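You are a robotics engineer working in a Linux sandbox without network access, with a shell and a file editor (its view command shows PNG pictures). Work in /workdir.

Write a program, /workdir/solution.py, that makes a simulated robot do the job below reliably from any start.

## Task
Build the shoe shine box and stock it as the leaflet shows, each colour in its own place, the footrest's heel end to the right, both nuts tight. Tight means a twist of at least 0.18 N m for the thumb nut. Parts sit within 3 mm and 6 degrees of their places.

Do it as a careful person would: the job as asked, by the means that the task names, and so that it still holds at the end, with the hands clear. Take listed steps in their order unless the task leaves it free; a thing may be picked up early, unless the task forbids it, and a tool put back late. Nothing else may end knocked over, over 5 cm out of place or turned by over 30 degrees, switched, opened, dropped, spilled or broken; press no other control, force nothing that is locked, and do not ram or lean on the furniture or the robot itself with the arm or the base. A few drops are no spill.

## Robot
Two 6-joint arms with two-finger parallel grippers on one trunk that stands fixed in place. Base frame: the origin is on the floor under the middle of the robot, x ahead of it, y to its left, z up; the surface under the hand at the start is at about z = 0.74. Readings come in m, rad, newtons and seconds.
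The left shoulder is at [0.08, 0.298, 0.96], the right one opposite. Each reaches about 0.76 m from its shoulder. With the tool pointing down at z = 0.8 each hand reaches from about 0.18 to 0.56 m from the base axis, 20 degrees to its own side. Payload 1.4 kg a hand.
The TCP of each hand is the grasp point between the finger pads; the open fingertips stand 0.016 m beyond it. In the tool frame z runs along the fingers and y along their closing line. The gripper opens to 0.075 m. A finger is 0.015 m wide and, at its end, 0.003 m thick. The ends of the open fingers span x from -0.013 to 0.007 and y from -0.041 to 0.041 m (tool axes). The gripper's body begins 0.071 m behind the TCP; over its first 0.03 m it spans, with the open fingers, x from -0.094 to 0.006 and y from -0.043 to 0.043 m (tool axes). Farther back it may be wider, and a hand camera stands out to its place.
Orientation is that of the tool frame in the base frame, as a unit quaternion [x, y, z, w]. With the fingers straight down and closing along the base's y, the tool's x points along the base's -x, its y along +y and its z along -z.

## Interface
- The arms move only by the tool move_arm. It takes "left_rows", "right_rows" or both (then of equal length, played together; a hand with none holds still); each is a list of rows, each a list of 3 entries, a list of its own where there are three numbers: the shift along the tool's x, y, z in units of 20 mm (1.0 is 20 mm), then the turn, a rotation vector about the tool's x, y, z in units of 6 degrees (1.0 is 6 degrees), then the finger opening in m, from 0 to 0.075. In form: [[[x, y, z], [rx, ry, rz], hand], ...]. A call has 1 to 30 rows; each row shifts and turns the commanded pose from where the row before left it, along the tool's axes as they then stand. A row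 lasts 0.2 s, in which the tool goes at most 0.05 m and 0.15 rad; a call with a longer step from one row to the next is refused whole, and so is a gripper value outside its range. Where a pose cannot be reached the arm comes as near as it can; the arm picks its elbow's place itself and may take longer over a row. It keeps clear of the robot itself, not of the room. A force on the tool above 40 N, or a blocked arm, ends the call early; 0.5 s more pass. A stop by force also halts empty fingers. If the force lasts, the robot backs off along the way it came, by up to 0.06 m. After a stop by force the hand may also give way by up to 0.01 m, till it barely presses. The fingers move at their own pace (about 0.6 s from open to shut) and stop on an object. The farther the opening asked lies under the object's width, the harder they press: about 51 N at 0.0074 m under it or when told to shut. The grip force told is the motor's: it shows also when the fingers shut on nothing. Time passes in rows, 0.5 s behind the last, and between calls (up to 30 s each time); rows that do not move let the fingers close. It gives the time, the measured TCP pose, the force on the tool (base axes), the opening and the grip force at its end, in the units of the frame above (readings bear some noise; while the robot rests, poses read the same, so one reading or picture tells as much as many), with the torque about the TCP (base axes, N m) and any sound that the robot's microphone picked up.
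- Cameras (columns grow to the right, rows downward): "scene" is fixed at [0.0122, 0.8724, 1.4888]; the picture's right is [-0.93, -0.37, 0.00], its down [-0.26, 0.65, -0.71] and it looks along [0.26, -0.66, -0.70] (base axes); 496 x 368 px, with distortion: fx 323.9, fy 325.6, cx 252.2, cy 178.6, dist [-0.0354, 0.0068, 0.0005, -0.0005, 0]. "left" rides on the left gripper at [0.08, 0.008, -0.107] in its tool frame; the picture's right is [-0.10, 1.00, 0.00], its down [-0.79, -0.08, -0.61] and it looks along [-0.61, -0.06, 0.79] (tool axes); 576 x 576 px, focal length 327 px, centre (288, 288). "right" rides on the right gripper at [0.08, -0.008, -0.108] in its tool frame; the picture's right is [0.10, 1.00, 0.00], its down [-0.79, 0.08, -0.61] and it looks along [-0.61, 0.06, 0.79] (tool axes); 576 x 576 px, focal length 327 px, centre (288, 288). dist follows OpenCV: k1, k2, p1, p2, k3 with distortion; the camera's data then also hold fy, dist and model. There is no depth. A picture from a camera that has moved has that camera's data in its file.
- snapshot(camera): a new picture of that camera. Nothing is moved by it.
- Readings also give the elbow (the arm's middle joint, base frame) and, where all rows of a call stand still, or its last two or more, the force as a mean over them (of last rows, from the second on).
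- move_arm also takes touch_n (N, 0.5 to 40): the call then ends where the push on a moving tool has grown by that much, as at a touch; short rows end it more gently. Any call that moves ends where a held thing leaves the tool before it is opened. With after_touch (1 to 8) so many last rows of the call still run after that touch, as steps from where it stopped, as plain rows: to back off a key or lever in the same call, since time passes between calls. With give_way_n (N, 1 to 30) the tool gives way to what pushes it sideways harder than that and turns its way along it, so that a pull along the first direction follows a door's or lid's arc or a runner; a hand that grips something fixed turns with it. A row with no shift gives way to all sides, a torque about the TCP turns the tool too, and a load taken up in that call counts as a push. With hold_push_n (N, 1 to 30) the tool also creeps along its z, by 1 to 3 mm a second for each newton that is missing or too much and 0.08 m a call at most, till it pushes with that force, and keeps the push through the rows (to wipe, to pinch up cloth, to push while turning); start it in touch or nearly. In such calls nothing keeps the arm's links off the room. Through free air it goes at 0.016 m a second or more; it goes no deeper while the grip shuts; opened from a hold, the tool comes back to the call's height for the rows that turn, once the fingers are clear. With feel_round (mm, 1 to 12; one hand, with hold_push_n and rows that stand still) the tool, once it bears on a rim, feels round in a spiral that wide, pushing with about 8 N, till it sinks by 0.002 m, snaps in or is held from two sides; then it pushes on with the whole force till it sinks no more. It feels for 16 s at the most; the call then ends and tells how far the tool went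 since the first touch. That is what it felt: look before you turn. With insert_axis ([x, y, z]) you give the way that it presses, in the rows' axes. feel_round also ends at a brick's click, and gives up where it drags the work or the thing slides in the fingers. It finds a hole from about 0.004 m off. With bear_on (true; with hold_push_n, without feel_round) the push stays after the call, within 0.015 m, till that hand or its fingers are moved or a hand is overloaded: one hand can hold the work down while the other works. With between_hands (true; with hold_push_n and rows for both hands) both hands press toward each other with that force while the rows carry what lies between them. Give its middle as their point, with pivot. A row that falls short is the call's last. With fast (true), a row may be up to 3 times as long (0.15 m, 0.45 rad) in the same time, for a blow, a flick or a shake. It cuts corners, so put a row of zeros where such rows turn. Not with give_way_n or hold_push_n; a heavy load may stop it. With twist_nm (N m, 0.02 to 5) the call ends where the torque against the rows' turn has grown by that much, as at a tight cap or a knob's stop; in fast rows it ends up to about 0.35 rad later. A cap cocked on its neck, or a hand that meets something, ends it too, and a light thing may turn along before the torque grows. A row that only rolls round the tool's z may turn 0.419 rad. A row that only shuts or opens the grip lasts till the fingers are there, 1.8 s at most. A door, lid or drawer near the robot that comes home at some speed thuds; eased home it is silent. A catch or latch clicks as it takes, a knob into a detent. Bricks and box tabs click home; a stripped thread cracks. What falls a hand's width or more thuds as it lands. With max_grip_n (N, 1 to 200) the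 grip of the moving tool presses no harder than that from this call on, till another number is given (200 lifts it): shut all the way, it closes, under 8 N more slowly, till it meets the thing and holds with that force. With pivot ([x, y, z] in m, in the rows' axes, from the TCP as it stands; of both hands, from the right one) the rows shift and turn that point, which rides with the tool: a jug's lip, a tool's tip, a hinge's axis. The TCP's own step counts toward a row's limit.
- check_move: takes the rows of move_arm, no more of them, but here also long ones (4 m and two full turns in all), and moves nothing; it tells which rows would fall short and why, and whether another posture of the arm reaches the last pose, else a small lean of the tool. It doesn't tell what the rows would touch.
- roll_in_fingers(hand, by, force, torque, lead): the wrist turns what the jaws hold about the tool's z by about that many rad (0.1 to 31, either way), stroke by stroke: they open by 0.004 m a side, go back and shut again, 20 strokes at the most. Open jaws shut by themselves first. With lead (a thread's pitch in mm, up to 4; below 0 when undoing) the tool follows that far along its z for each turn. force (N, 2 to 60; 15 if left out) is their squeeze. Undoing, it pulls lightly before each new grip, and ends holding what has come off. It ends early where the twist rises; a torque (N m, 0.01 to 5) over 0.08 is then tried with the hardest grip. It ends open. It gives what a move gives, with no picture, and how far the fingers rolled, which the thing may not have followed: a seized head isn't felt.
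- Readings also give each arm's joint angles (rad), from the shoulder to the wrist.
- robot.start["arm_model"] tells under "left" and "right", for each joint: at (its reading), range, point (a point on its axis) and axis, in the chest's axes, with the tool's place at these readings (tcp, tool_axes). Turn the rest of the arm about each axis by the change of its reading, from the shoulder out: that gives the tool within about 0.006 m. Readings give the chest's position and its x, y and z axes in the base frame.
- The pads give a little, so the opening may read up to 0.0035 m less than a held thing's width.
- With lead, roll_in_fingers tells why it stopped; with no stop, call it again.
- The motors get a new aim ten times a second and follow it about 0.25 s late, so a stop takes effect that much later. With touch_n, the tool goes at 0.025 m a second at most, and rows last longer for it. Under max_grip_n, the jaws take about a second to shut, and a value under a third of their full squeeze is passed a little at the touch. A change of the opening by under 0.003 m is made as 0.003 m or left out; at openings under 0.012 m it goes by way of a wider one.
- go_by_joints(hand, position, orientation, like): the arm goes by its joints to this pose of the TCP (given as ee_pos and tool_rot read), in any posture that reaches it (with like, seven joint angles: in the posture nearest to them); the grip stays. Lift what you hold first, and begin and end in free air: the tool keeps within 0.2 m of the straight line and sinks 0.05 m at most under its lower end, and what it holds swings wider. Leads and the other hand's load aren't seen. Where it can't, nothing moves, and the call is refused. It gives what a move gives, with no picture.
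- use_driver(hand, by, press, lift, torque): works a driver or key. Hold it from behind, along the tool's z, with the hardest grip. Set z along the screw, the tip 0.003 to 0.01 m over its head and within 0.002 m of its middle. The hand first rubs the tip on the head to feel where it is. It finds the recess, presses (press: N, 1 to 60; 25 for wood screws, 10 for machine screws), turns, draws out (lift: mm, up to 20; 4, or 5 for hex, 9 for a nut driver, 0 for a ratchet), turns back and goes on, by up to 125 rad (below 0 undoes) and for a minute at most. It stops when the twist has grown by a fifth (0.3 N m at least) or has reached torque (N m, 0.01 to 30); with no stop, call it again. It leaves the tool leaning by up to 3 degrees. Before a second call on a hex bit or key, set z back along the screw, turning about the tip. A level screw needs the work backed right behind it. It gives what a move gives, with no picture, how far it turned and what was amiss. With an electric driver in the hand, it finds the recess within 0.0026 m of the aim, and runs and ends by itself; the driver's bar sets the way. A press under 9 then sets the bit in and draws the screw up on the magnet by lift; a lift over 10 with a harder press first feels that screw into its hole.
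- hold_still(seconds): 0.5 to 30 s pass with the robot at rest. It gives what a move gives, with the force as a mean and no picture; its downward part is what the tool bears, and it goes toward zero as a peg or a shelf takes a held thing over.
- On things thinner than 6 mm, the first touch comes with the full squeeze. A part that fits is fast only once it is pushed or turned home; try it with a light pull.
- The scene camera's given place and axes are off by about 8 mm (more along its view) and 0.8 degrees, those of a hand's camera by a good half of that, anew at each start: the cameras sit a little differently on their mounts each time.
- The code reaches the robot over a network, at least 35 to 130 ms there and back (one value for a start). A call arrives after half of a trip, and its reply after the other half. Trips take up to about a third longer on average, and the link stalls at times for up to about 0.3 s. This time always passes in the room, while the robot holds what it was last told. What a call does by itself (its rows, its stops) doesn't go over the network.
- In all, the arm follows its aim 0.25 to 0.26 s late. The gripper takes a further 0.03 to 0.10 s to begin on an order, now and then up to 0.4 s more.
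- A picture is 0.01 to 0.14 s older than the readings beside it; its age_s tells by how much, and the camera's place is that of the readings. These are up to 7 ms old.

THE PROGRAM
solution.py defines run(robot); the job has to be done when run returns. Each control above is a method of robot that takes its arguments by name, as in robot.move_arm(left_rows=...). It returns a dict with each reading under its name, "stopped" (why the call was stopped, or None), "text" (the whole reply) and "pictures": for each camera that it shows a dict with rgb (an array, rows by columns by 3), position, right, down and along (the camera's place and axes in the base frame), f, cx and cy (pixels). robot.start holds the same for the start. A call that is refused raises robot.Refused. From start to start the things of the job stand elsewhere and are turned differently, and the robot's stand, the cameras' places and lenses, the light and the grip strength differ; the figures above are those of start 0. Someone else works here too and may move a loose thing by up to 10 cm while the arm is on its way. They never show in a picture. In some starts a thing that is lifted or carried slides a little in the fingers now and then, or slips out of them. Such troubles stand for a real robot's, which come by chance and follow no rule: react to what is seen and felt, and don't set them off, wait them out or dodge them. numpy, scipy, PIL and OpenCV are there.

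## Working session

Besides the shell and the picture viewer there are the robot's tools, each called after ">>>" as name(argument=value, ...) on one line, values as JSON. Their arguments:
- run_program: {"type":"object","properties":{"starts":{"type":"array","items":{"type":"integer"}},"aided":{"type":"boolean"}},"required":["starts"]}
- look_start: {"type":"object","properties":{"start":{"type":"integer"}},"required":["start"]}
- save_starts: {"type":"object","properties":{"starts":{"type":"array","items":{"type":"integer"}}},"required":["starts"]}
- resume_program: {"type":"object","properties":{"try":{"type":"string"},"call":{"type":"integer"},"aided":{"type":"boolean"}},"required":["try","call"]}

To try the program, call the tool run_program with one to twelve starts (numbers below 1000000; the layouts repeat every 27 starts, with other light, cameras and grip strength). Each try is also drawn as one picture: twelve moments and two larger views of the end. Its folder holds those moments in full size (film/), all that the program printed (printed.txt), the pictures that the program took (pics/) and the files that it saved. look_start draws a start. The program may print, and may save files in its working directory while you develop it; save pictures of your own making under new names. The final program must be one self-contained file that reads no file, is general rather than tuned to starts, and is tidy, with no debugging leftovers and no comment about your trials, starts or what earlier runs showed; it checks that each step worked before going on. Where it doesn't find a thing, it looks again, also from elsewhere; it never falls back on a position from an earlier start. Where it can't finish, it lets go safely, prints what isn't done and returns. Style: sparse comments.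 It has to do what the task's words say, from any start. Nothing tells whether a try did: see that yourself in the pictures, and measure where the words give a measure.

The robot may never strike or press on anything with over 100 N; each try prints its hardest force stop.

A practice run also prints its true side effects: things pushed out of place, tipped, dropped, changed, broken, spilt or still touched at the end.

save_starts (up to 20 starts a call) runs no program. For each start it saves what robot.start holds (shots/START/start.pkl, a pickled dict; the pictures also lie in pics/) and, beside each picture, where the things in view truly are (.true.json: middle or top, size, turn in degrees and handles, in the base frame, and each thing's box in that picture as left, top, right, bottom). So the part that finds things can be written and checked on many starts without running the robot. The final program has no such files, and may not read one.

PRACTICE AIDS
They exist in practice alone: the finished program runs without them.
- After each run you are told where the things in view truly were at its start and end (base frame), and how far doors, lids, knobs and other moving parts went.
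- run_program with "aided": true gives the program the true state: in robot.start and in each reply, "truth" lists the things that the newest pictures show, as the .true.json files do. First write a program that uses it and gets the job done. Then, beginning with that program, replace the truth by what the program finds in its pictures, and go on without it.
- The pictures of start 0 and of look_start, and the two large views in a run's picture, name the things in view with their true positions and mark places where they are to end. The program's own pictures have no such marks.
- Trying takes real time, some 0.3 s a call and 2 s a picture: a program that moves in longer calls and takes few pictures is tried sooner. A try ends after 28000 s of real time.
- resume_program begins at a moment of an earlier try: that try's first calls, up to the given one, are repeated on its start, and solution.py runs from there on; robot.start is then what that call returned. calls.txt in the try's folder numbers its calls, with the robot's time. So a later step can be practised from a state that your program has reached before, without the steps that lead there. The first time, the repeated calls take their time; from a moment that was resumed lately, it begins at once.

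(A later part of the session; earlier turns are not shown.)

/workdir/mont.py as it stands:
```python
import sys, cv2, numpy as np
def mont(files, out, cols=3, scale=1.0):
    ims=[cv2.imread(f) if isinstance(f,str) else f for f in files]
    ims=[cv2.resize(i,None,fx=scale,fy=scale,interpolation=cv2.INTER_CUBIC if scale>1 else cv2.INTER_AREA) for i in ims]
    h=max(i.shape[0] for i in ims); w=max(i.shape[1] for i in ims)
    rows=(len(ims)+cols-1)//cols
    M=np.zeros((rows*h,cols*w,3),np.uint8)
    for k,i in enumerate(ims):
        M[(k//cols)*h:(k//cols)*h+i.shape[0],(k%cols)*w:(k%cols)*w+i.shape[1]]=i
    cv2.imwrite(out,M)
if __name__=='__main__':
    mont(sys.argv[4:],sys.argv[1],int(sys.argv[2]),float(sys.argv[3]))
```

>>> run_program(starts=[140,141,142,143,144,145,146,147,148,149,150,151])

```text
start 140: the program ran to its end; ended at 1859 s after 869 calls; force stops 0; side effects: none; picture: runs/037_start140/film.png
truly, at the start (base frame, m): shine box middle [0.482, -0.023, 0.76], turned -81.0 degrees; long divider middle [0.379, 0.417, 0.761], turned -169.0 degrees; short divider middle [0.314, 0.359, 0.761], turned -79.0 degrees; upright middle [0.426, 0.329, 0.814], turned -79.0 degrees; short divider middle [0.461, 0.387, 0.761], turned -79.0 degrees; upright middle [0.51, 0.345, 0.814], turned -79.0 degrees; footrest middle [0.412, 0.245, 0.767], turned 11.0 degrees; cream jar middle [0.421, -0.396, 0.767], turned -123.0 degrees; cream jar middle [0.404, -0.257, 0.767], turned -98.0 degrees; cream jar middle [0.43, -0.465, 0.767], turned -73.0 degrees; cream jar middle [0.413, -0.327, 0.767], turned -48.0 degrees; dauber middle [0.357, -0.419, 0.785], turned 97.0 degrees; dauber middle [0.348, -0.259, 0.783], turned -133.0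 degrees; shine brush middle [0.594, -0.334, 0.768], turned -106.0 degrees; shine brush middle [0.516, -0.437, 0.768], turned 7.0 degrees; shine brush middle [0.494, -0.263, 0.768], turned 7.0 degrees
truly, at the end (base frame, m): shine box middle [0.371, 0.002, 0.76], turned -89.0 degrees; long divider middle [0.401, 0.003, 0.765], turned 91.0 degrees; short divider middle [0.402, -0.041, 0.765], turned -89.0 degrees; upright middle [0.375, -0.151, 0.819], turned -90.0 degrees; short divider middle [0.4, 0.047, 0.765], turned -89.0 degrees; upright middle [0.367, 0.155, 0.82], turned -90.0 degrees; footrest middle [0.372, 0.002, 0.875], turned -88.0 degrees; cream jar middle [0.307, 0.077, 0.785], turned 169.0 degrees; cream jar middle [0.308, 0.027, 0.785], turned -165.0 degrees; cream jar middle [0.308, -0.024, 0.785], turned -20.0 degrees; cream jar middle [0.31, -0.075, 0.785], turned 35.0 degrees; dauber middle [0.305, 0.12, 0.791], turned 30.0 degrees; dauber middle [0.312, -0.118, 0.791], turned 159.0 degrees; shine brush middle [0.368, 0.092, 0.773], turned 91.0 degrees; shine brush middle [0.37, 0.002, 0.773], turned 91.0 degrees; shine brush middle [0.372, -0.087, 0.773], turned 91.0 degrees
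The box is built and stocked, and both nuts are tight.

start 141: the program ran to its end; ended at 1677 s after 766 calls; force stops 0; side effects: none; picture: runs/037_start141/film.png
truly, at the start (base frame, m): shine box middle [0.465, -0.005, 0.76], turned -78.0 degrees; long divider middle [0.334, 0.414, 0.761], turned -167.0 degrees; short divider middle [0.271, 0.354, 0.761], turned -77.0 degrees; upright middle [0.385, 0.329, 0.814], turned -77.0 degrees; short divider middle [0.417, 0.388, 0.761], turned -77.0 degrees; upright middle [0.467, 0.348, 0.814], turned -77.0 degrees; footrest middle [0.374, 0.244, 0.767], turned 13.0 degrees; cream jar middle [0.445, -0.379, 0.767], turned -117.0 degrees; cream jar middle [0.339, -0.262, 0.767], turned -3.0 degrees; cream jar middle [0.461, -0.447, 0.767], turned -67.0 degrees; cream jar middle [0.416, -0.29, 0.767], turned -152.0 degrees; dauber middle [0.384, -0.409, 0.785], turned 103.0 degrees; dauber middle [0.377, -0.354, 0.783], turned -108.0 degrees; shine brush middle [0.511, -0.321, 0.768], turned 123.0 degrees; shine brush middle [0.544, -0.41, 0.768], turned 13.0 degrees; shine brush middle [0.504, -0.239, 0.768], turned 13.0 degrees
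truly, at the end (base frame, m): shine box middle [0.379, -0.002, 0.76], turned -90.0 degrees; short divider middle [0.409, -0.047, 0.765], turned 90.0 degrees; upright middle [0.379, -0.155, 0.819], turned -91.0 degrees; short divider middle [0.409, 0.042, 0.765], turned -90.0 degrees; upright middle [0.379, 0.151, 0.819], turned -91.0 degrees; footrest middle [0.379, -0.002, 0.875], turned -90.0 degrees; cream jar middle [0.317, 0.074, 0.785], turned -160.0 degrees; cream jar middle [0.316, 0.023, 0.785], turned -73.0 degrees; cream jar middle [0.316, -0.026, 0.785], turned -141.0 degrees; cream jar middle [0.316, -0.077, 0.785], turned 136.0 degrees; dauber middle [0.315, 0.117, 0.791], turned 30.0 degrees; dauber middle [0.316, -0.121, 0.791], turned 179.0 degrees; shine brush middle [0.379, 0.087, 0.773], turned -90.0 degrees; shine brush middle [0.379, -0.002, 0.773], turned 90.0 degrees; shine brush middle [0.379, -0.092, 0.773], turned 90.0 degrees; lace box middle [0.44, 0.086, 0.781], turned 90.0 degrees
The box is built and stocked, and both nuts are tight.

start 142: the program ran to its end; ended at 1667 s after 747 calls; force stops 0; side effects: none; picture: runs/037_start142/film.png
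truly, at the start (base frame, m): shine box middle [0.506, -0.013, 0.76], turned -90.0 degrees; long divider middle [0.517, 0.439, 0.761], turned 176.0 degrees; short divider middle [0.439, 0.399, 0.761], turned -94.0 degrees; upright middle [0.54, 0.343, 0.814], turned -94.0 degrees; short divider middle [0.589, 0.39, 0.761], turned -94.0 degrees; upright middle [0.625, 0.337, 0.814], turned -94.0 degrees; footrest middle [0.486, 0.251, 0.767], turned 0.0 degrees; cream jar middle [0.302, -0.357, 0.767], turned 4.0 degrees; cream jar middle [0.34, -0.221, 0.767], turned -115.0 degrees; cream jar middle [0.303, -0.428, 0.767], turned -90.0 degrees; cream jar middle [0.327, -0.29, 0.767], turned -65.0 degrees; dauber middle [0.247, -0.362, 0.785], turned 80.0 degrees; dauber middle [0.271, -0.23, 0.783], turned 122.0 degrees; shine brush middle [0.409, -0.34, 0.768], turned -10.0 degrees; shine brush middle [0.394, -0.427, 0.768], turned -10.0 degrees; shine brush middle [0.424, -0.253, 0.768], turned -10.0 degrees
truly, at the end (base frame, m): shine box middle [0.384, -0.009, 0.76], turned -90.0 degrees; long divider middle [0.414, -0.009, 0.765], turned 90.0 degrees; short divider middle [0.415, -0.054, 0.765], turned -90.0 degrees; upright middle [0.385, -0.162, 0.82], turned 89.0 degrees; short divider middle [0.414, 0.035, 0.765], turned -90.0 degrees; upright middle [0.383, 0.144, 0.82], turned -91.0 degrees; footrest middle [0.384, -0.009, 0.875], turned -90.0 degrees; cream jar middle [0.322, 0.066, 0.785], turned -49.0 degrees; cream jar middle [0.321, 0.016, 0.785], turned -168.0 degrees; cream jar middle [0.321, -0.034, 0.785], turned 7.0 degrees; cream jar middle [0.322, -0.084, 0.785], turned -118.0 degrees; dauber middle [0.321, 0.11, 0.791], turned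 -33.0 degrees; dauber middle [0.321, -0.129, 0.791], turned -110.0 degrees; shine brush middle [0.383, 0.08, 0.773], turned 90.0 degrees; shine brush middle [0.384, -0.009, 0.773], turned 90.0 degrees; shine brush middle [0.385, -0.098, 0.773], turned 90.0 degrees
The box is built and stocked, and both nuts are tight.

start 143: the program ran to its end; ended at 2059 s after 984 calls; force stops 0; side effects: none; picture: runs/037_start143/film.png
truly, at the start (base frame, m): shine box middle [0.481, 0.002, 0.76], turned -8.0 degrees; long divider middle [0.584, 0.408, 0.761], turned 172.0 degrees; short divider middle [0.504, 0.374, 0.761], turned -98.0 degrees; upright middle [0.601, 0.31, 0.814], turned -98.0 degrees; short divider middle [0.652, 0.353, 0.761], turned -98.0 degrees; upright middle [0.685, 0.298, 0.814], turned -98.0 degrees; footrest middle [0.56, 0.235, 0.767], turned -8.0 degrees; cream jar middle [0.349, -0.383, 0.767], turned -142.0 degrees; cream jar middle [0.379, -0.247, 0.767], turned -117.0 degrees; cream jar middle [0.335, -0.452, 0.767], turned -92.0 degrees; cream jar middle [0.35, -0.312, 0.767], turned 128.0 degrees; dauber middle [0.281, -0.384, 0.785], turned 78.0 degrees; dauber middle [0.304, -0.245, 0.783], turned -147.0 degrees; shine brush middle [0.444, -0.368, 0.768], turned -12.0 degrees; shine brush middle [0.425, -0.454, 0.768], turned -12.0 degrees; shine brush middle [0.463, -0.282, 0.768], turned -12.0 degrees
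truly, at the end (base frame, m): shine box middle [0.397, -0.014, 0.76], turned -91.0 degrees; long divider middle [0.427, -0.015, 0.765], turned 89.0 degrees; short divider middle [0.426, -0.059, 0.765], turned -91.0 degrees; upright middle [0.394, -0.167, 0.819], turned -92.0 degrees; short divider middle [0.428, 0.03, 0.765], turned -91.0 degrees; upright middle [0.4, 0.139, 0.819], turned -92.0 degrees; footrest middle [0.397, -0.015, 0.875], turned -91.0 degrees; cream jar middle [0.335, 0.062, 0.785], turned -43.0 degrees; cream jar middle [0.336, 0.013, 0.785], turned -168.0 degrees; cream jar middle [0.334, -0.037, 0.785], turned -143.0 degrees; cream jar middle [0.333, -0.087, 0.785], turned -133.0 degrees; dauber middle [0.337, 0.107, 0.791], turned -34.0 degrees; dauber middle [0.333, -0.132, 0.791], turned -137.0 degrees; shine brush middle [0.398, 0.075, 0.773], turned 87.0 degrees; shine brush middle [0.396, -0.015, 0.773], turned 89.0 degrees; shine brush middle [0.393, -0.103, 0.773], turned 87.0 degrees
The box is built and stocked, and both nuts are tight.

start 144: the program ran to its end; ended at 1716 s after 811 calls; force stops 0; side effects: none; picture: runs/037_start144/film.png
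truly, at the start (base frame, m): shine box middle [0.469, 0.035, 0.76], turned -168.0 degrees; long divider middle [0.377, 0.453, 0.761], turned -163.0 degrees; short divider middle [0.318, 0.389, 0.761], turned -73.0 degrees; upright middle [0.433, 0.371, 0.814], turned -73.0 degrees; short divider middle [0.462, 0.431, 0.761], turned -73.0 degrees; upright middle [0.514, 0.395, 0.814], turned -73.0 degrees; footrest middle [0.427, 0.285, 0.767], turned 17.0 degrees; cream jar middle [0.501, -0.344, 0.767], turned -117.0 degrees; cream jar middle [0.468, -0.207, 0.767], turned -92.0 degrees; cream jar middle [0.517, -0.412, 0.767], turned -67.0 degrees; cream jar middle [0.484, -0.276, 0.767], turned -42.0 degrees; dauber middle [0.439, -0.374, 0.785], turned 103.0 degrees; dauber middle [0.391, -0.209, 0.783], turned 16.0 degrees; shine brush middle [0.579, -0.289, 0.768], turned 13.0 degrees; shine brush middle [0.6, -0.374, 0.768], turned 13.0 degrees; shine brush middle [0.559, -0.203, 0.768], turned 13.0 degrees
truly, at the end (base frame, m): shine box middle [0.406, 0.022, 0.76], turned -89.0 degrees; short divider middle [0.436, -0.022, 0.765], turned -89.0 degrees; upright middle [0.407, -0.131, 0.819], turned -91.0 degrees; short divider middle [0.435, 0.067, 0.765], turned -89.0 degrees; upright middle [0.404, 0.175, 0.819], turned -90.0 degrees; footrest middle [0.405, 0.021, 0.875], turned -89.0 degrees; cream jar middle [0.342, 0.096, 0.785], turned -161.0 degrees; cream jar middle [0.343, 0.046, 0.785], turned -167.0 degrees; cream jar middle [0.344, -0.003, 0.785], turned -142.0 degrees; cream jar middle [0.344, -0.053, 0.785], turned -116.0 degrees; dauber middle [0.342, 0.14, 0.791], turned -151.0 degrees; dauber middle [0.345, -0.097, 0.791], turned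 92.0 degrees; shine brush middle [0.404, 0.11, 0.773], turned 90.0 degrees; shine brush middle [0.405, 0.022, 0.773], turned 91.0 degrees; shine brush middle [0.408, -0.068, 0.773], turned -89.0 degrees; lace box middle [0.466, 0.111, 0.781], turned 90.0 degrees
The box is built and stocked, and both nuts are tight.

start 145: the program ran to its end; ended at 1629 s after 755 calls; force stops 0; side effects: none; picture: runs/037_start145/film.png
truly, at the start (base frame, m): shine box middle [0.419, 0.004, 0.76], turned -3.0 degrees; long divider middle [0.506, 0.442, 0.761], turned 170.0 degrees; short divider middle [0.425, 0.41, 0.761], turned -100.0 degrees; upright middle [0.52, 0.343, 0.814], turned -100.0 degrees; short divider middle [0.573, 0.385, 0.761], turned -100.0 degrees; upright middle [0.604, 0.329, 0.814], turned -100.0 degrees; footrest middle [0.477, 0.269, 0.767], turned -10.0 degrees; cream jar middle [0.273, -0.339, 0.767], turned -143.0 degrees; cream jar middle [0.304, -0.203, 0.767], turned -118.0 degrees; cream jar middle [0.258, -0.407, 0.767], turned -93.0 degrees; cream jar middle [0.269, -0.26, 0.767], turned 81.0 degrees; dauber middle [0.204, -0.339, 0.785], turned 77.0 degrees; dauber middle [0.217, -0.216, 0.783], turned -150.0 degrees; shine brush middle [0.391, -0.325, 0.768], turned 52.0 degrees; shine brush middle [0.348, -0.41, 0.768], turned -13.0 degrees; shine brush middle [0.387, -0.239, 0.768], turned -13.0 degrees
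truly, at the end (base frame, m): shine box middle [0.377, 0.003, 0.76], turned -89.0 degrees; short divider middle [0.408, -0.041, 0.765], turned -89.0 degrees; upright middle [0.38, -0.15, 0.82], turned 90.0 degrees; short divider middle [0.407, 0.048, 0.765], turned -89.0 degrees; upright middle [0.373, 0.156, 0.82], turned -90.0 degrees; footrest middle [0.376, 0.004, 0.875], turned -89.0 degrees; cream jar middle [0.313, 0.077, 0.785], turned 139.0 degrees; cream jar middle [0.314, 0.028, 0.785], turned -165.0 degrees; cream jar middle [0.315, -0.023, 0.785], turned -174.0 degrees; cream jar middle [0.316, -0.072, 0.785], turned 93.0 degrees; dauber middle [0.312, 0.121, 0.791], turned -150.0 degrees; shine brush middle [0.375, 0.093, 0.773], turned 91.0 degrees; shine brush middle [0.377, 0.004, 0.773], turned 91.0 degrees; shine brush middle [0.379, -0.085, 0.773], turned 91.0 degrees; lace box middle [0.435, 0.092, 0.781], turned -88.0 degrees; wipes box middle [0.438, -0.085, 0.781], turned 91.0 degrees
The box is built and stocked, and both nuts are tight.

start 146: the program ran to its end; ended at 2027 s after 953 calls; force stops 0; side effects: none; picture: runs/037_start146/film.png
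truly, at the start (base frame, m): shine box middle [0.465, 0.189, 0.76], turned -78.0 degrees; long divider middle [0.327, 0.599, 0.761], turned -163.0 degrees; short divider middle [0.268, 0.534, 0.761], turned -73.0 degrees; upright middle [0.383, 0.517, 0.814], turned -73.0 degrees; short divider middle [0.412, 0.578, 0.761], turned -73.0 degrees; upright middle [0.465, 0.542, 0.814], turned -73.0 degrees; footrest middle [0.378, 0.431, 0.767], turned 17.0 degrees; cream jar middle [0.442, -0.191, 0.767], turned -117.0 degrees; cream jar middle [0.374, -0.064, 0.767], turned -171.0 degrees; cream jar middle [0.457, -0.259, 0.767], turned -67.0 degrees; cream jar middle [0.427, -0.122, 0.767], turned -42.0 degrees; dauber middle [0.38, -0.22, 0.785], turned 103.0 degrees; dauber middle [0.358, -0.122, 0.785], turned 103.0 degrees; shine brush middle [0.521, -0.137, 0.768], turned 13.0 degrees; shine brush middle [0.54, -0.223, 0.768], turned 13.0 degrees; shine brush middle [0.502, -0.051, 0.768], turned 13.0 degrees
truly, at the end (base frame, m): shine box middle [0.359, 0.161, 0.76], turned -96.0 degrees; long divider middle [0.389, 0.158, 0.765], turned 84.0 degrees; short divider middle [0.384, 0.113, 0.765], turned -96.0 degrees; upright middle [0.344, 0.009, 0.82], turned -97.0 degrees; short divider middle [0.394, 0.203, 0.765], turned -96.0 degrees; upright middle [0.376, 0.313, 0.82], turned -97.0 degrees; footrest middle [0.36, 0.162, 0.875], turned -96.0 degrees; cream jar middle [0.304, 0.243, 0.785], turned -78.0 degrees; cream jar middle [0.3, 0.193, 0.785], turned 78.0 degrees; cream jar middle [0.295, 0.144, 0.785], turned -133.0 degrees; cream jar middle [0.29, 0.094, 0.785], turned -3.0 degrees; dauber middle [0.309, 0.285, 0.791], turned -128.0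 degrees; dauber middle [0.285, 0.049, 0.791], turned 82.0 degrees; shine brush middle [0.368, 0.25, 0.773], turned 84.0 degrees; shine brush middle [0.35, 0.073, 0.773], turned 84.0 degrees; lace box middle [0.428, 0.244, 0.781], turned -96.0 degrees
The box is built and stocked, and both nuts are tight.

start 147: the program ran to its end; ended at 1971 s after 892 calls; force stops 0; side effects: none; picture: runs/037_start147/film.png
truly, at the start (base frame, m): shine box middle [0.445, -0.11, 0.76], turned -100.0 degrees; long divider middle [0.518, 0.308, 0.761], turned 165.0 degrees; short divider middle [0.434, 0.283, 0.761], turned -105.0 degrees; upright middle [0.523, 0.208, 0.814], turned -105.0 degrees; short divider middle [0.579, 0.245, 0.761], turned -105.0 degrees; upright middle [0.605, 0.186, 0.814], turned -105.0 degrees; footrest middle [0.474, 0.138, 0.767], turned -15.0 degrees; cream jar middle [0.267, -0.48, 0.767], turned -142.0 degrees; cream jar middle [0.297, -0.343, 0.767], turned -117.0 degrees; cream jar middle [0.252, -0.548, 0.767], turned -92.0 degrees; cream jar middle [0.282, -0.412, 0.767], turned -67.0 degrees; dauber middle [0.198, -0.48, 0.785], turned 78.0 degrees; dauber middle [0.233, -0.362, 0.783], turned -137.0 degrees; shine brush middle [0.361, -0.465, 0.768], turned -12.0 degrees; shine brush middle [0.342, -0.551, 0.768], turned -12.0 degrees; shine brush middle [0.369, -0.366, 0.768], turned 85.0 degrees
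truly, at the end (base frame, m): shine box middle [0.387, -0.074, 0.76], turned -93.0 degrees; long divider middle [0.417, -0.076, 0.765], turned 87.0 degrees; short divider middle [0.419, -0.032, 0.765], turned -93.0 degrees; upright middle [0.379, -0.227, 0.819], turned 86.0 degrees; short divider middle [0.415, -0.12, 0.765], turned -93.0 degrees; upright middle [0.395, 0.079, 0.819], turned -94.0 degrees; footrest middle [0.387, -0.075, 0.875], turned -93.0 degrees; cream jar middle [0.329, 0.004, 0.785], turned -102.0 degrees; cream jar middle [0.325, -0.046, 0.785], turned -46.0 degrees; cream jar middle [0.324, -0.095, 0.785], turned -142.0 degrees; cream jar middle [0.32, -0.146, 0.785], turned 33.0 degrees; dauber middle [0.33, 0.048, 0.791], turned 88.0 degrees; dauber middle [0.317, -0.189, 0.791], turned 114.0 degrees; shine brush middle [0.392, 0.015, 0.773], turned 86.0 degrees; shine brush middle [0.388, -0.073, 0.773], turned 87.0 degrees; shine brush middle [0.382, -0.163, 0.773], turned 87.0 degrees
The box is built and stocked, and both nuts are tight.

start 148: the program ran to its end; ended at 1258 s after 549 calls; force stops 0; side effects: none; picture: runs/037_start148/film.png
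truly, at the start (base frame, m): shine box middle [0.464, -0.005, 0.76], turned -91.0 degrees; long divider middle [0.334, 0.413, 0.761], turned -171.0 degrees; short divider middle [0.267, 0.358, 0.761], turned -81.0 degrees; upright middle [0.378, 0.324, 0.814], turned -81.0 degrees; short divider middle [0.415, 0.38, 0.761], turned -81.0 degrees; upright middle [0.462, 0.336, 0.814], turned -81.0 degrees; footrest middle [0.36, 0.24, 0.767], turned 9.0 degrees; cream jar middle [0.355, -0.391, 0.767], turned -125.0 degrees; cream jar middle [0.307, -0.243, 0.767], turned -18.0 degrees; cream jar middle [0.361, -0.46, 0.767], turned -75.0 degrees; cream jar middle [0.348, -0.321, 0.767], turned -50.0 degrees; dauber middle [0.289, -0.412, 0.785], turned 95.0 degrees; dauber middle [0.287, -0.348, 0.783], turned 166.0 degrees; shine brush middle [0.44, -0.348, 0.768], turned 5.0 degrees; shine brush middle [0.448, -0.435, 0.768], turned 5.0 degrees; shine brush middle [0.432, -0.26, 0.768], turned 5.0 degrees
truly, at the end (base frame, m): shine box middle [0.389, -0.012, 0.76], turned -92.0 degrees; long divider middle [0.418, -0.013, 0.765], turned 88.0 degrees; short divider middle [0.42, 0.032, 0.765], turned -92.0 degrees; upright middle [0.378, 0.323, 0.814], turned -81.0 degrees; short divider middle [0.417, -0.057, 0.765], turned 88.0 degrees; upright middle [0.462, 0.336, 0.814], turned -81.0 degrees; footrest middle [0.36, 0.24, 0.767], turned 9.0 degrees; cream jar middle [0.355, -0.391, 0.767], turned -125.0 degrees; cream jar middle [0.307, -0.243, 0.767], turned -18.0 degrees; cream jar middle [0.361, -0.46, 0.767], turned -75.0 degrees; cream jar middle [0.348, -0.321, 0.767], turned -50.0 degrees; dauber middle [0.289, -0.412, 0.785], turned 95.0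 degrees; dauber middle [0.287, -0.348, 0.783], turned 166.0 degrees; shine brush middle [0.391, 0.077, 0.773], turned 88.0 degrees; shine brush middle [0.39, -0.012, 0.773], turned 88.0 degrees; shine brush middle [0.385, -0.101, 0.773], turned 88.0 degrees
Stopped: setting the black brush aside failed again and again.
Not done: black brush, blue carton, flask, green carton, black jar, brown jar, oxblood jar, neutral jar, black dauber, natural dauber, upright, upright, footrest, nut, nut.

start 149: the program ran to its end; ended at 1927 s after 883 calls; force stops 0; side effects: none; picture: runs/037_start149/film.png
truly, at the start (base frame, m): shine box middle [0.595, -0.071, 0.76], turned -96.0 degrees; long divider middle [0.55, 0.397, 0.761], turned -176.0 degrees; short divider middle [0.478, 0.348, 0.761], turned -86.0 degrees; upright middle [0.586, 0.304, 0.814], turned -86.0 degrees; short divider middle [0.628, 0.357, 0.761], turned -86.0 degrees; upright middle [0.671, 0.31, 0.814], turned -86.0 degrees; footrest middle [0.547, 0.21, 0.767], turned 2.0 degrees; cream jar middle [0.444, -0.425, 0.767], turned -133.0 degrees; cream jar middle [0.452, -0.285, 0.767], turned -108.0 degrees; cream jar middle [0.44, -0.495, 0.767], turned -83.0 degrees; cream jar middle [0.448, -0.355, 0.767], turned -58.0 degrees; dauber middle [0.376, -0.436, 0.785], turned 87.0 degrees; dauber middle [0.382, -0.336, 0.785], turned 87.0 degrees; shine brush middle [0.535, -0.395, 0.768], turned -3.0 degrees; shine brush middle [0.53, -0.483, 0.768], turned -3.0 degrees; shine brush middle [0.54, -0.307, 0.768], turned -3.0 degrees
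truly, at the end (base frame, m): shine box middle [0.427, -0.018, 0.76], turned -91.0 degrees; long divider middle [0.457, -0.018, 0.765], turned 89.0 degrees; short divider middle [0.456, -0.062, 0.765], turned -91.0 degrees; upright middle [0.425, -0.171, 0.82], turned -92.0 degrees; short divider middle [0.458, 0.026, 0.765], turned -91.0 degrees; upright middle [0.429, 0.136, 0.82], turned -91.0 degrees; footrest middle [0.427, -0.017, 0.875], turned -91.0 degrees; cream jar middle [0.366, 0.057, 0.785], turned -165.0 degrees; cream jar middle [0.365, 0.009, 0.785], turned -170.0 degrees; cream jar middle [0.365, -0.041, 0.785], turned -145.0 degrees; cream jar middle [0.364, -0.091, 0.785], turned -121.0 degrees; dauber middle [0.367, 0.103, 0.791], turned 116.0 degrees; shine brush middle [0.429, 0.071, 0.773], turned 89.0 degrees; shine brush middle [0.427, -0.018, 0.773], turned 90.0 degrees; shine brush middle [0.426, -0.106, 0.773], turned 89.0 degrees; lace box middle [0.489, 0.069, 0.781], turned 89.0 degrees
The box is built and stocked, and both nuts are tight.

start 150: the program ran to its end; ended at 1696 s after 781 calls; force stops 0; side effects: none; picture: runs/037_start150/film.png
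truly, at the start (base frame, m): shine box middle [0.481, -0.014, 0.76], turned 166.0 degrees; long divider middle [0.524, 0.428, 0.761], turned 178.0 degrees; short divider middle [0.447, 0.385, 0.761], turned -92.0 degrees; upright middle [0.55, 0.332, 0.814], turned -92.0 degrees; short divider middle [0.597, 0.38, 0.761], turned -92.0 degrees; upright middle [0.635, 0.329, 0.814], turned -92.0 degrees; footrest middle [0.518, 0.253, 0.767], turned -2.0 degrees; cream jar middle [0.381, -0.375, 0.767], turned -136.0 degrees; cream jar middle [0.394, -0.236, 0.767], turned -111.0 degrees; cream jar middle [0.374, -0.445, 0.767], turned -86.0 degrees; cream jar middle [0.387, -0.306, 0.767], turned -61.0 degrees; dauber middle [0.312, -0.384, 0.785], turned 84.0 degrees; dauber middle [0.323, -0.308, 0.783], turned -150.0 degrees; shine brush middle [0.531, -0.349, 0.768], turned -144.0 degrees; shine brush middle [0.464, -0.437, 0.768], turned -6.0 degrees; shine brush middle [0.481, -0.262, 0.768], turned -6.0 degrees
truly, at the end (base frame, m): shine box middle [0.394, 0.0, 0.76], turned -90.0 degrees; long divider middle [0.424, 0.0, 0.765], turned 90.0 degrees; short divider middle [0.424, -0.045, 0.765], turned -90.0 degrees; upright middle [0.392, -0.153, 0.819], turned 88.0 degrees; short divider middle [0.424, 0.044, 0.765], turned -91.0 degrees; upright middle [0.395, 0.153, 0.819], turned -92.0 degrees; footrest middle [0.393, 0.0, 0.875], turned -90.0 degrees; cream jar middle [0.332, 0.075, 0.785], turned -42.0 degrees; cream jar middle [0.331, 0.026, 0.785], turned -47.0 degrees; cream jar middle [0.331, -0.024, 0.785], turned -23.0 degrees; cream jar middle [0.331, -0.074, 0.785], turned -118.0 degrees; dauber middle [0.332, 0.12, 0.791], turned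 -93.0 degrees; dauber middle [0.33, -0.119, 0.791], turned -116.0 degrees; shine brush middle [0.392, 0.088, 0.773], turned -90.0 degrees; shine brush middle [0.394, 0.001, 0.773], turned 90.0 degrees; shine brush middle [0.392, -0.089, 0.773], turned 89.0 degrees
The box is built and stocked, and both nuts are tight.

start 151: the program ran to its end; ended at 1643 s after 780 calls; force stops 0; side effects: none; picture: runs/037_start151/film.png
truly, at the start (base frame, m): shine box middle [0.504, 0.017, 0.76], turned -94.0 degrees; long divider middle [0.476, 0.451, 0.761], turned -180.0 degrees; short divider middle [0.401, 0.405, 0.761], turned -90.0 degrees; upright middle [0.507, 0.356, 0.814], turned -90.0 degrees; short divider middle [0.551, 0.407, 0.761], turned -90.0 degrees; upright middle [0.592, 0.357, 0.814], turned -90.0 degrees; footrest middle [0.477, 0.276, 0.767], turned 0.0 degrees; cream jar middle [0.379, -0.341, 0.767], turned -132.0 degrees; cream jar middle [0.36, -0.196, 0.767], turned 89.0 degrees; cream jar middle [0.376, -0.411, 0.767], turned -82.0 degrees; cream jar middle [0.382, -0.271, 0.767], turned -57.0 degrees; dauber middle [0.311, -0.353, 0.785], turned 88.0 degrees; dauber middle [0.315, -0.253, 0.785], turned 88.0 degrees; shine brush middle [0.469, -0.31, 0.768], turned -2.0 degrees; shine brush middle [0.466, -0.398, 0.768], turned -2.0 degrees; shine brush middle [0.473, -0.222, 0.768], turned -2.0 degrees
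truly, at the end (base frame, m): shine box middle [0.388, 0.021, 0.76], turned -90.0 degrees; short divider middle [0.418, -0.024, 0.765], turned -90.0 degrees; short divider middle [0.418, 0.065, 0.765], turned -90.0 degrees; upright middle [0.388, 0.174, 0.82], turned -91.0 degrees; footrest middle [0.389, 0.02, 0.875], turned -90.0 degrees; cream jar middle [0.326, 0.095, 0.785], turned -162.0 degrees; cream jar middle [0.325, 0.046, 0.785], turned -180.0 degrees; cream jar middle [0.326, -0.004, 0.785], turned -142.0 degrees; cream jar middle [0.326, -0.054, 0.785], turned 34.0 degrees; dauber middle [0.326, 0.14, 0.791], turned 178.0 degrees; dauber middle [0.326, -0.098, 0.791], turned -2.0 degrees; lace box middle [0.448, 0.111, 0.781], turned 90.0 degrees; wipes box middle [0.448, -0.069, 0.781], turned 90.0 degrees; cleaner flask middle [0.449, 0.021, 0.79], turned 90.0 degrees; thumb nut middle [0.389, -0.132, 0.88], turned -142.0 degrees; thumb nut middle [0.388, 0.174, 0.88], turned 91.0 degrees
The box is built and stocked, and both nuts are tight.
```

```bash
cd /workdir; ls runs/037_start148 | head; ls runs/037_start148/pics | grep png | tail -60 | tr '\n' ' '; tail -150 runs/037_start148/calls.txt | cut -c1-130 | awk 'NR%3==0' | head -60; cat vp.py
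```

```text
calls.txt
film
film.png
pics
printed.txt
solution.py
446_left.png 448_left.png 450_left.png 453_left.png 457_left.png 459_left.png 461_left.png 463_left.png 467_left.png 469_left.png 472_left.png 474_left.png 478_left.png 480_left.png 482_left.png 484_left.png 488_left.png 491_left.png 493_left.png 495_left.png 499_left.png 501_left.png 503_left.png 505_left.png 509_left.png 511_left.png 514_left.png 516_left.png 520_left.png 522_left.png 524_left.png 526_left.png 530_left.png 532_left.png 535_left.png 537_left.png 541_left.png 543_left.png 545_left.png 547_left.png 551_left.png 553_left.png 555_left.png 558_left.png 562_left.png 564_left.png 566_left.png 568_left.png 572_left.png 574_left.png 576_left.png 578_left.png 583_left.png 585_left.png 587_left.png 589_left.png 593_left.png 595_left.png 597_left.png 599_left.png 402 860.0 s move_arm
405 864.3 s snapshot
408 876.3 s move_arm
411 881.1 s snapshot
414 892.1 s move_arm
417 901.4 s go_by_joints
420 909.1 s move_arm
423 915.9 s snapshot
426 928.5 s go_by_joints
429 932.1 s snapshot
432 942.0 s move_arm
435 947.1 s snapshot
438 958.3 s move_arm
441 964.7 s snapshot
444 973.5 s move_arm
447 982.2 s go_by_joints
450 989.8 s move_arm
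453 993.9 s snapshot
456 1006.5 s go_by_joints
459 1010.2 s snapshot
462 1021.8 s move_arm
465 1026.1 s snapshot
468 1037.5 s move_arm
471 1042.4 s snapshot
474 1053.3 s move_arm
477 1062.0 s go_by_joints
480 1069.8 s move_arm
483 1076.6 s snapshot
486 1088.7 s go_by_joints
489 1092.1 s snapshot
492 1103.7 s move_arm
495 1108.0 s snapshot
498 1119.3 s move_arm
501 1125.0 s snapshot
504 1134.2 s move_arm
507 1143.3 s go_by_joints
510 1151.8 s move_arm
513 1156.7 s snapshot
516 1168.1 s go_by_joints
519 1171.5 s snapshot
522 1183.2 s move_arm
525 1187.7 s snapshot
528 1199.6 s move_arm
531 1204.5 s snapshot
534 1215.5 s move_arm
537 1224.9 s go_by_joints
540 1232.4 s move_arm
543 1235.3 s snapshot
546 1249.7 s go_by_joints
549 1258.0 s move_arm
import sys,glob,cv2,re,numpy as np
from mont import mont
d=sorted(glob.glob('/workdir/runs/'+sys.argv[1]+'*'))[0];fs=sorted((f for f in glob.glob(d+'/pics/*.png') if 'scene' not in f),key=lambda f:int(f.split('/')[-1].split('_')[0]))
calls=[int(l.split()[0]) for l in open(d+'/calls.txt') if 'snapshot' in l]
fs=fs[len(fs)-len(calls):] if len(fs)>=len(calls) else fs; calls=calls[len(calls)-len(fs):]
ims=[]
for a in sys.argv[4:]:
    k=min((i for i,c in enumerate(calls) if c>=int(a)),default=len(calls)-1)
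    im=np.ascontiguousarray(cv2.imread(fs[k])[:400][::-1,::-1]); cv2.putText(im,str(calls[k]),(5,390),0,0.8,(0,0,255),2); ims.append(im)
mont(ims,'/workdir/tmp/a.png',int(sys.argv[2]),float(sys.argv[3]))
```

View /workdir/runs/037_start148/film.png

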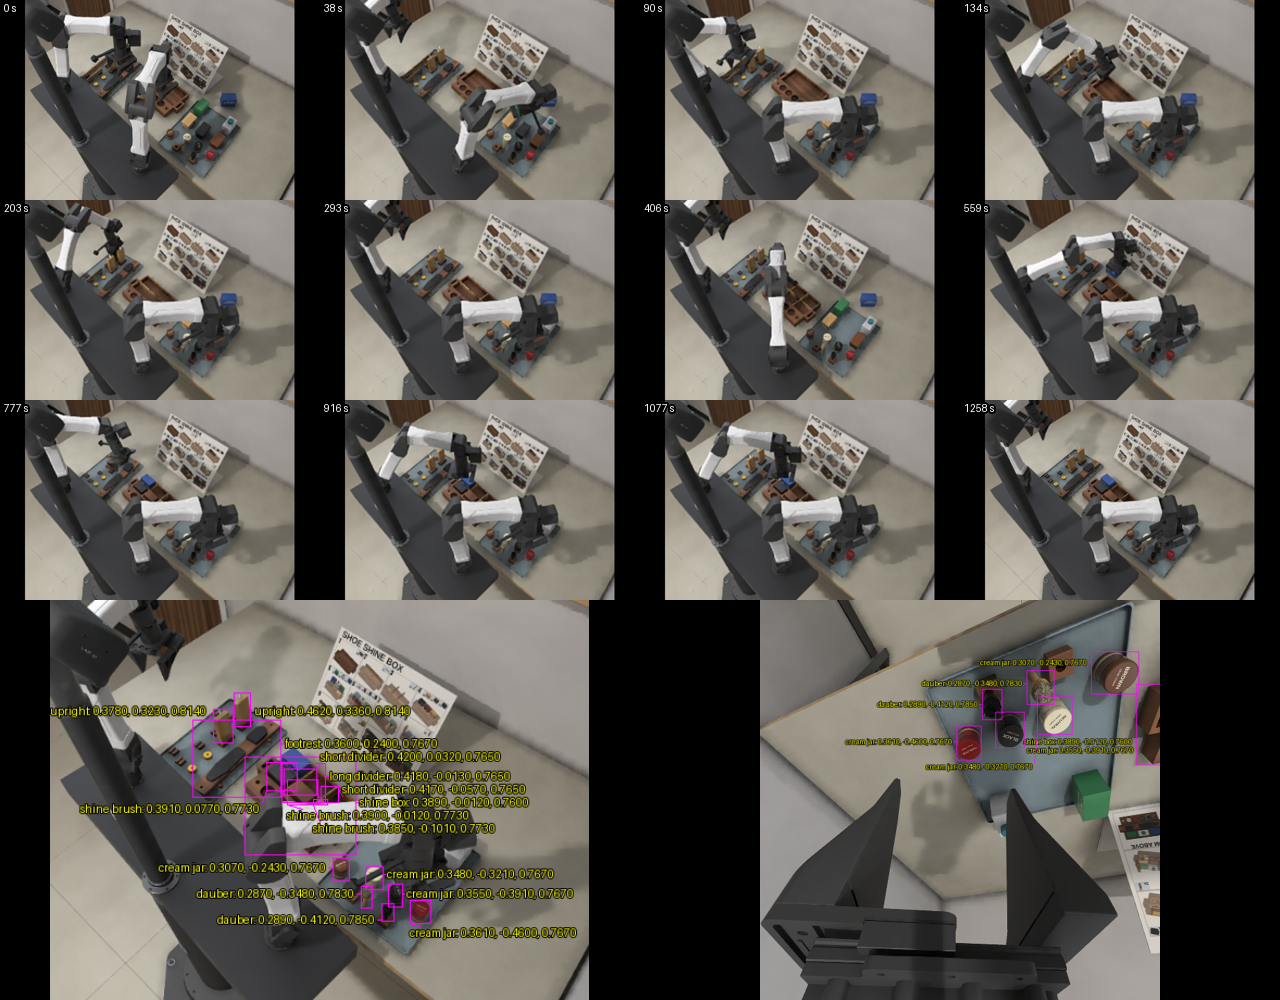

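```bash
cd /workdir; awk '$2>540 && $2<860' runs/037_start148/calls.txt | awk '{printf "%s:%s:%s ", $1,$2,substr($4,1,2)}'; echo; python3 - <<'EOF'
calls=[int(l.split()[0]) for l in open('/workdir/runs/037_start148/calls.txt') if 'snapshot' in l and 500<float(l.split()[1])<700]
print(calls)
import os
os.system('python3 vp.py 037_start148 5 0.6 '+' '.join(map(str,calls[:30])))
EOF
```

```text
268:540.4:mo 269:540.4:sn 270:547.1:mo 271:548.1:mo 272:553.2:mo 273:553.3:sn 274:555.7:mo 275:557.4:mo 276:559.5:mo 277:559.5:sn 278:562.8:mo 279:562.8:sn 280:565.6:mo 281:565.6:sn 282:568.0:mo 283:569.3:mo 284:570.9:mo 285:572.2:mo 286:574.6:mo 287:576.8:mo 288:576.9:sn 289:579.2:mo 290:580.6:mo 291:582.5:mo 292:583.3:go 293:583.4:sn 294:584.5:mo 295:586.4:mo 296:586.5:sn 297:588.7:mo 298:589.7:mo 299:589.7:sn 300:591.8:mo 301:593.7:mo 302:596.5:mo 303:597.2:go 304:598.0:go 305:598.9:mo 306:599.7:go 307:601.9:mo 308:603.1:mo 309:603.1:sn 310:608.6:mo 311:608.7:sn 312:612.0:mo 313:612.1:sn 314:615.1:mo 315:615.1:sn 316:622.7:go 317:623.5:go 318:626.4:mo 319:626.4:sn 320:631.2:mo 321:631.2:sn 322:638.0:mo 323:638.1:sn 324:642.3:mo 325:642.4:sn 326:651.2:go 327:652.0:go 328:654.8:mo 329:654.8:sn 330:659.7:mo 331:659.7:sn 332:666.6:mo 333:666.6:sn 334:670.8:mo 335:670.9:sn 336:679.8:go 337:680.6:go 338:683.5:mo 339:683.5:sn 340:688.5:mo 341:688.5:sn 342:695.3:mo 343:695.3:sn 344:699.5:mo 345:699.6:sn 346:708.0:go 347:708.8:go 348:711.6:mo 349:711.6:sn 350:716.5:mo 351:716.5:sn 352:723.3:mo 353:723.3:sn 354:727.5:mo 355:727.6:sn 356:736.2:go 357:736.9:go 358:739.7:mo 359:739.8:sn 360:745.3:mo 361:745.4:sn 362:749.7:mo 363:749.7:sn 364:754.8:mo 365:754.8:sn 366:763.0:go 367:763.8:go 368:766.0:mo 369:766.0:sn 370:772.3:mo 371:772.4:sn 372:777.2:mo 373:777.2:sn 374:780.2:mo 375:780.3:sn 376:788.5:go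 377:789.3:go 378:792.1:mo 379:792.1:sn 380:797.0:mo 381:797.0:sn 382:803.8:mo 383:803.8:sn 384:808.0:mo 385:808.0:sn 386:816.8:go 387:817.6:go 388:820.2:mo 389:820.3:sn 390:825.0:mo 391:825.1:sn 392:832.1:mo 393:832.1:sn 394:836.3:mo 395:836.3:sn 396:844.8:go 397:845.6:go 398:848.4:mo 399:848.4:sn 400:853.2:mo 401:853.3:sn 
[251, 254, 257, 261, 264, 269, 273, 277, 279, 281, 288, 293, 296, 299, 309, 311, 313, 315, 319, 321, 323, 325, 329, 331, 333, 335, 339, 341, 343, 345]
```

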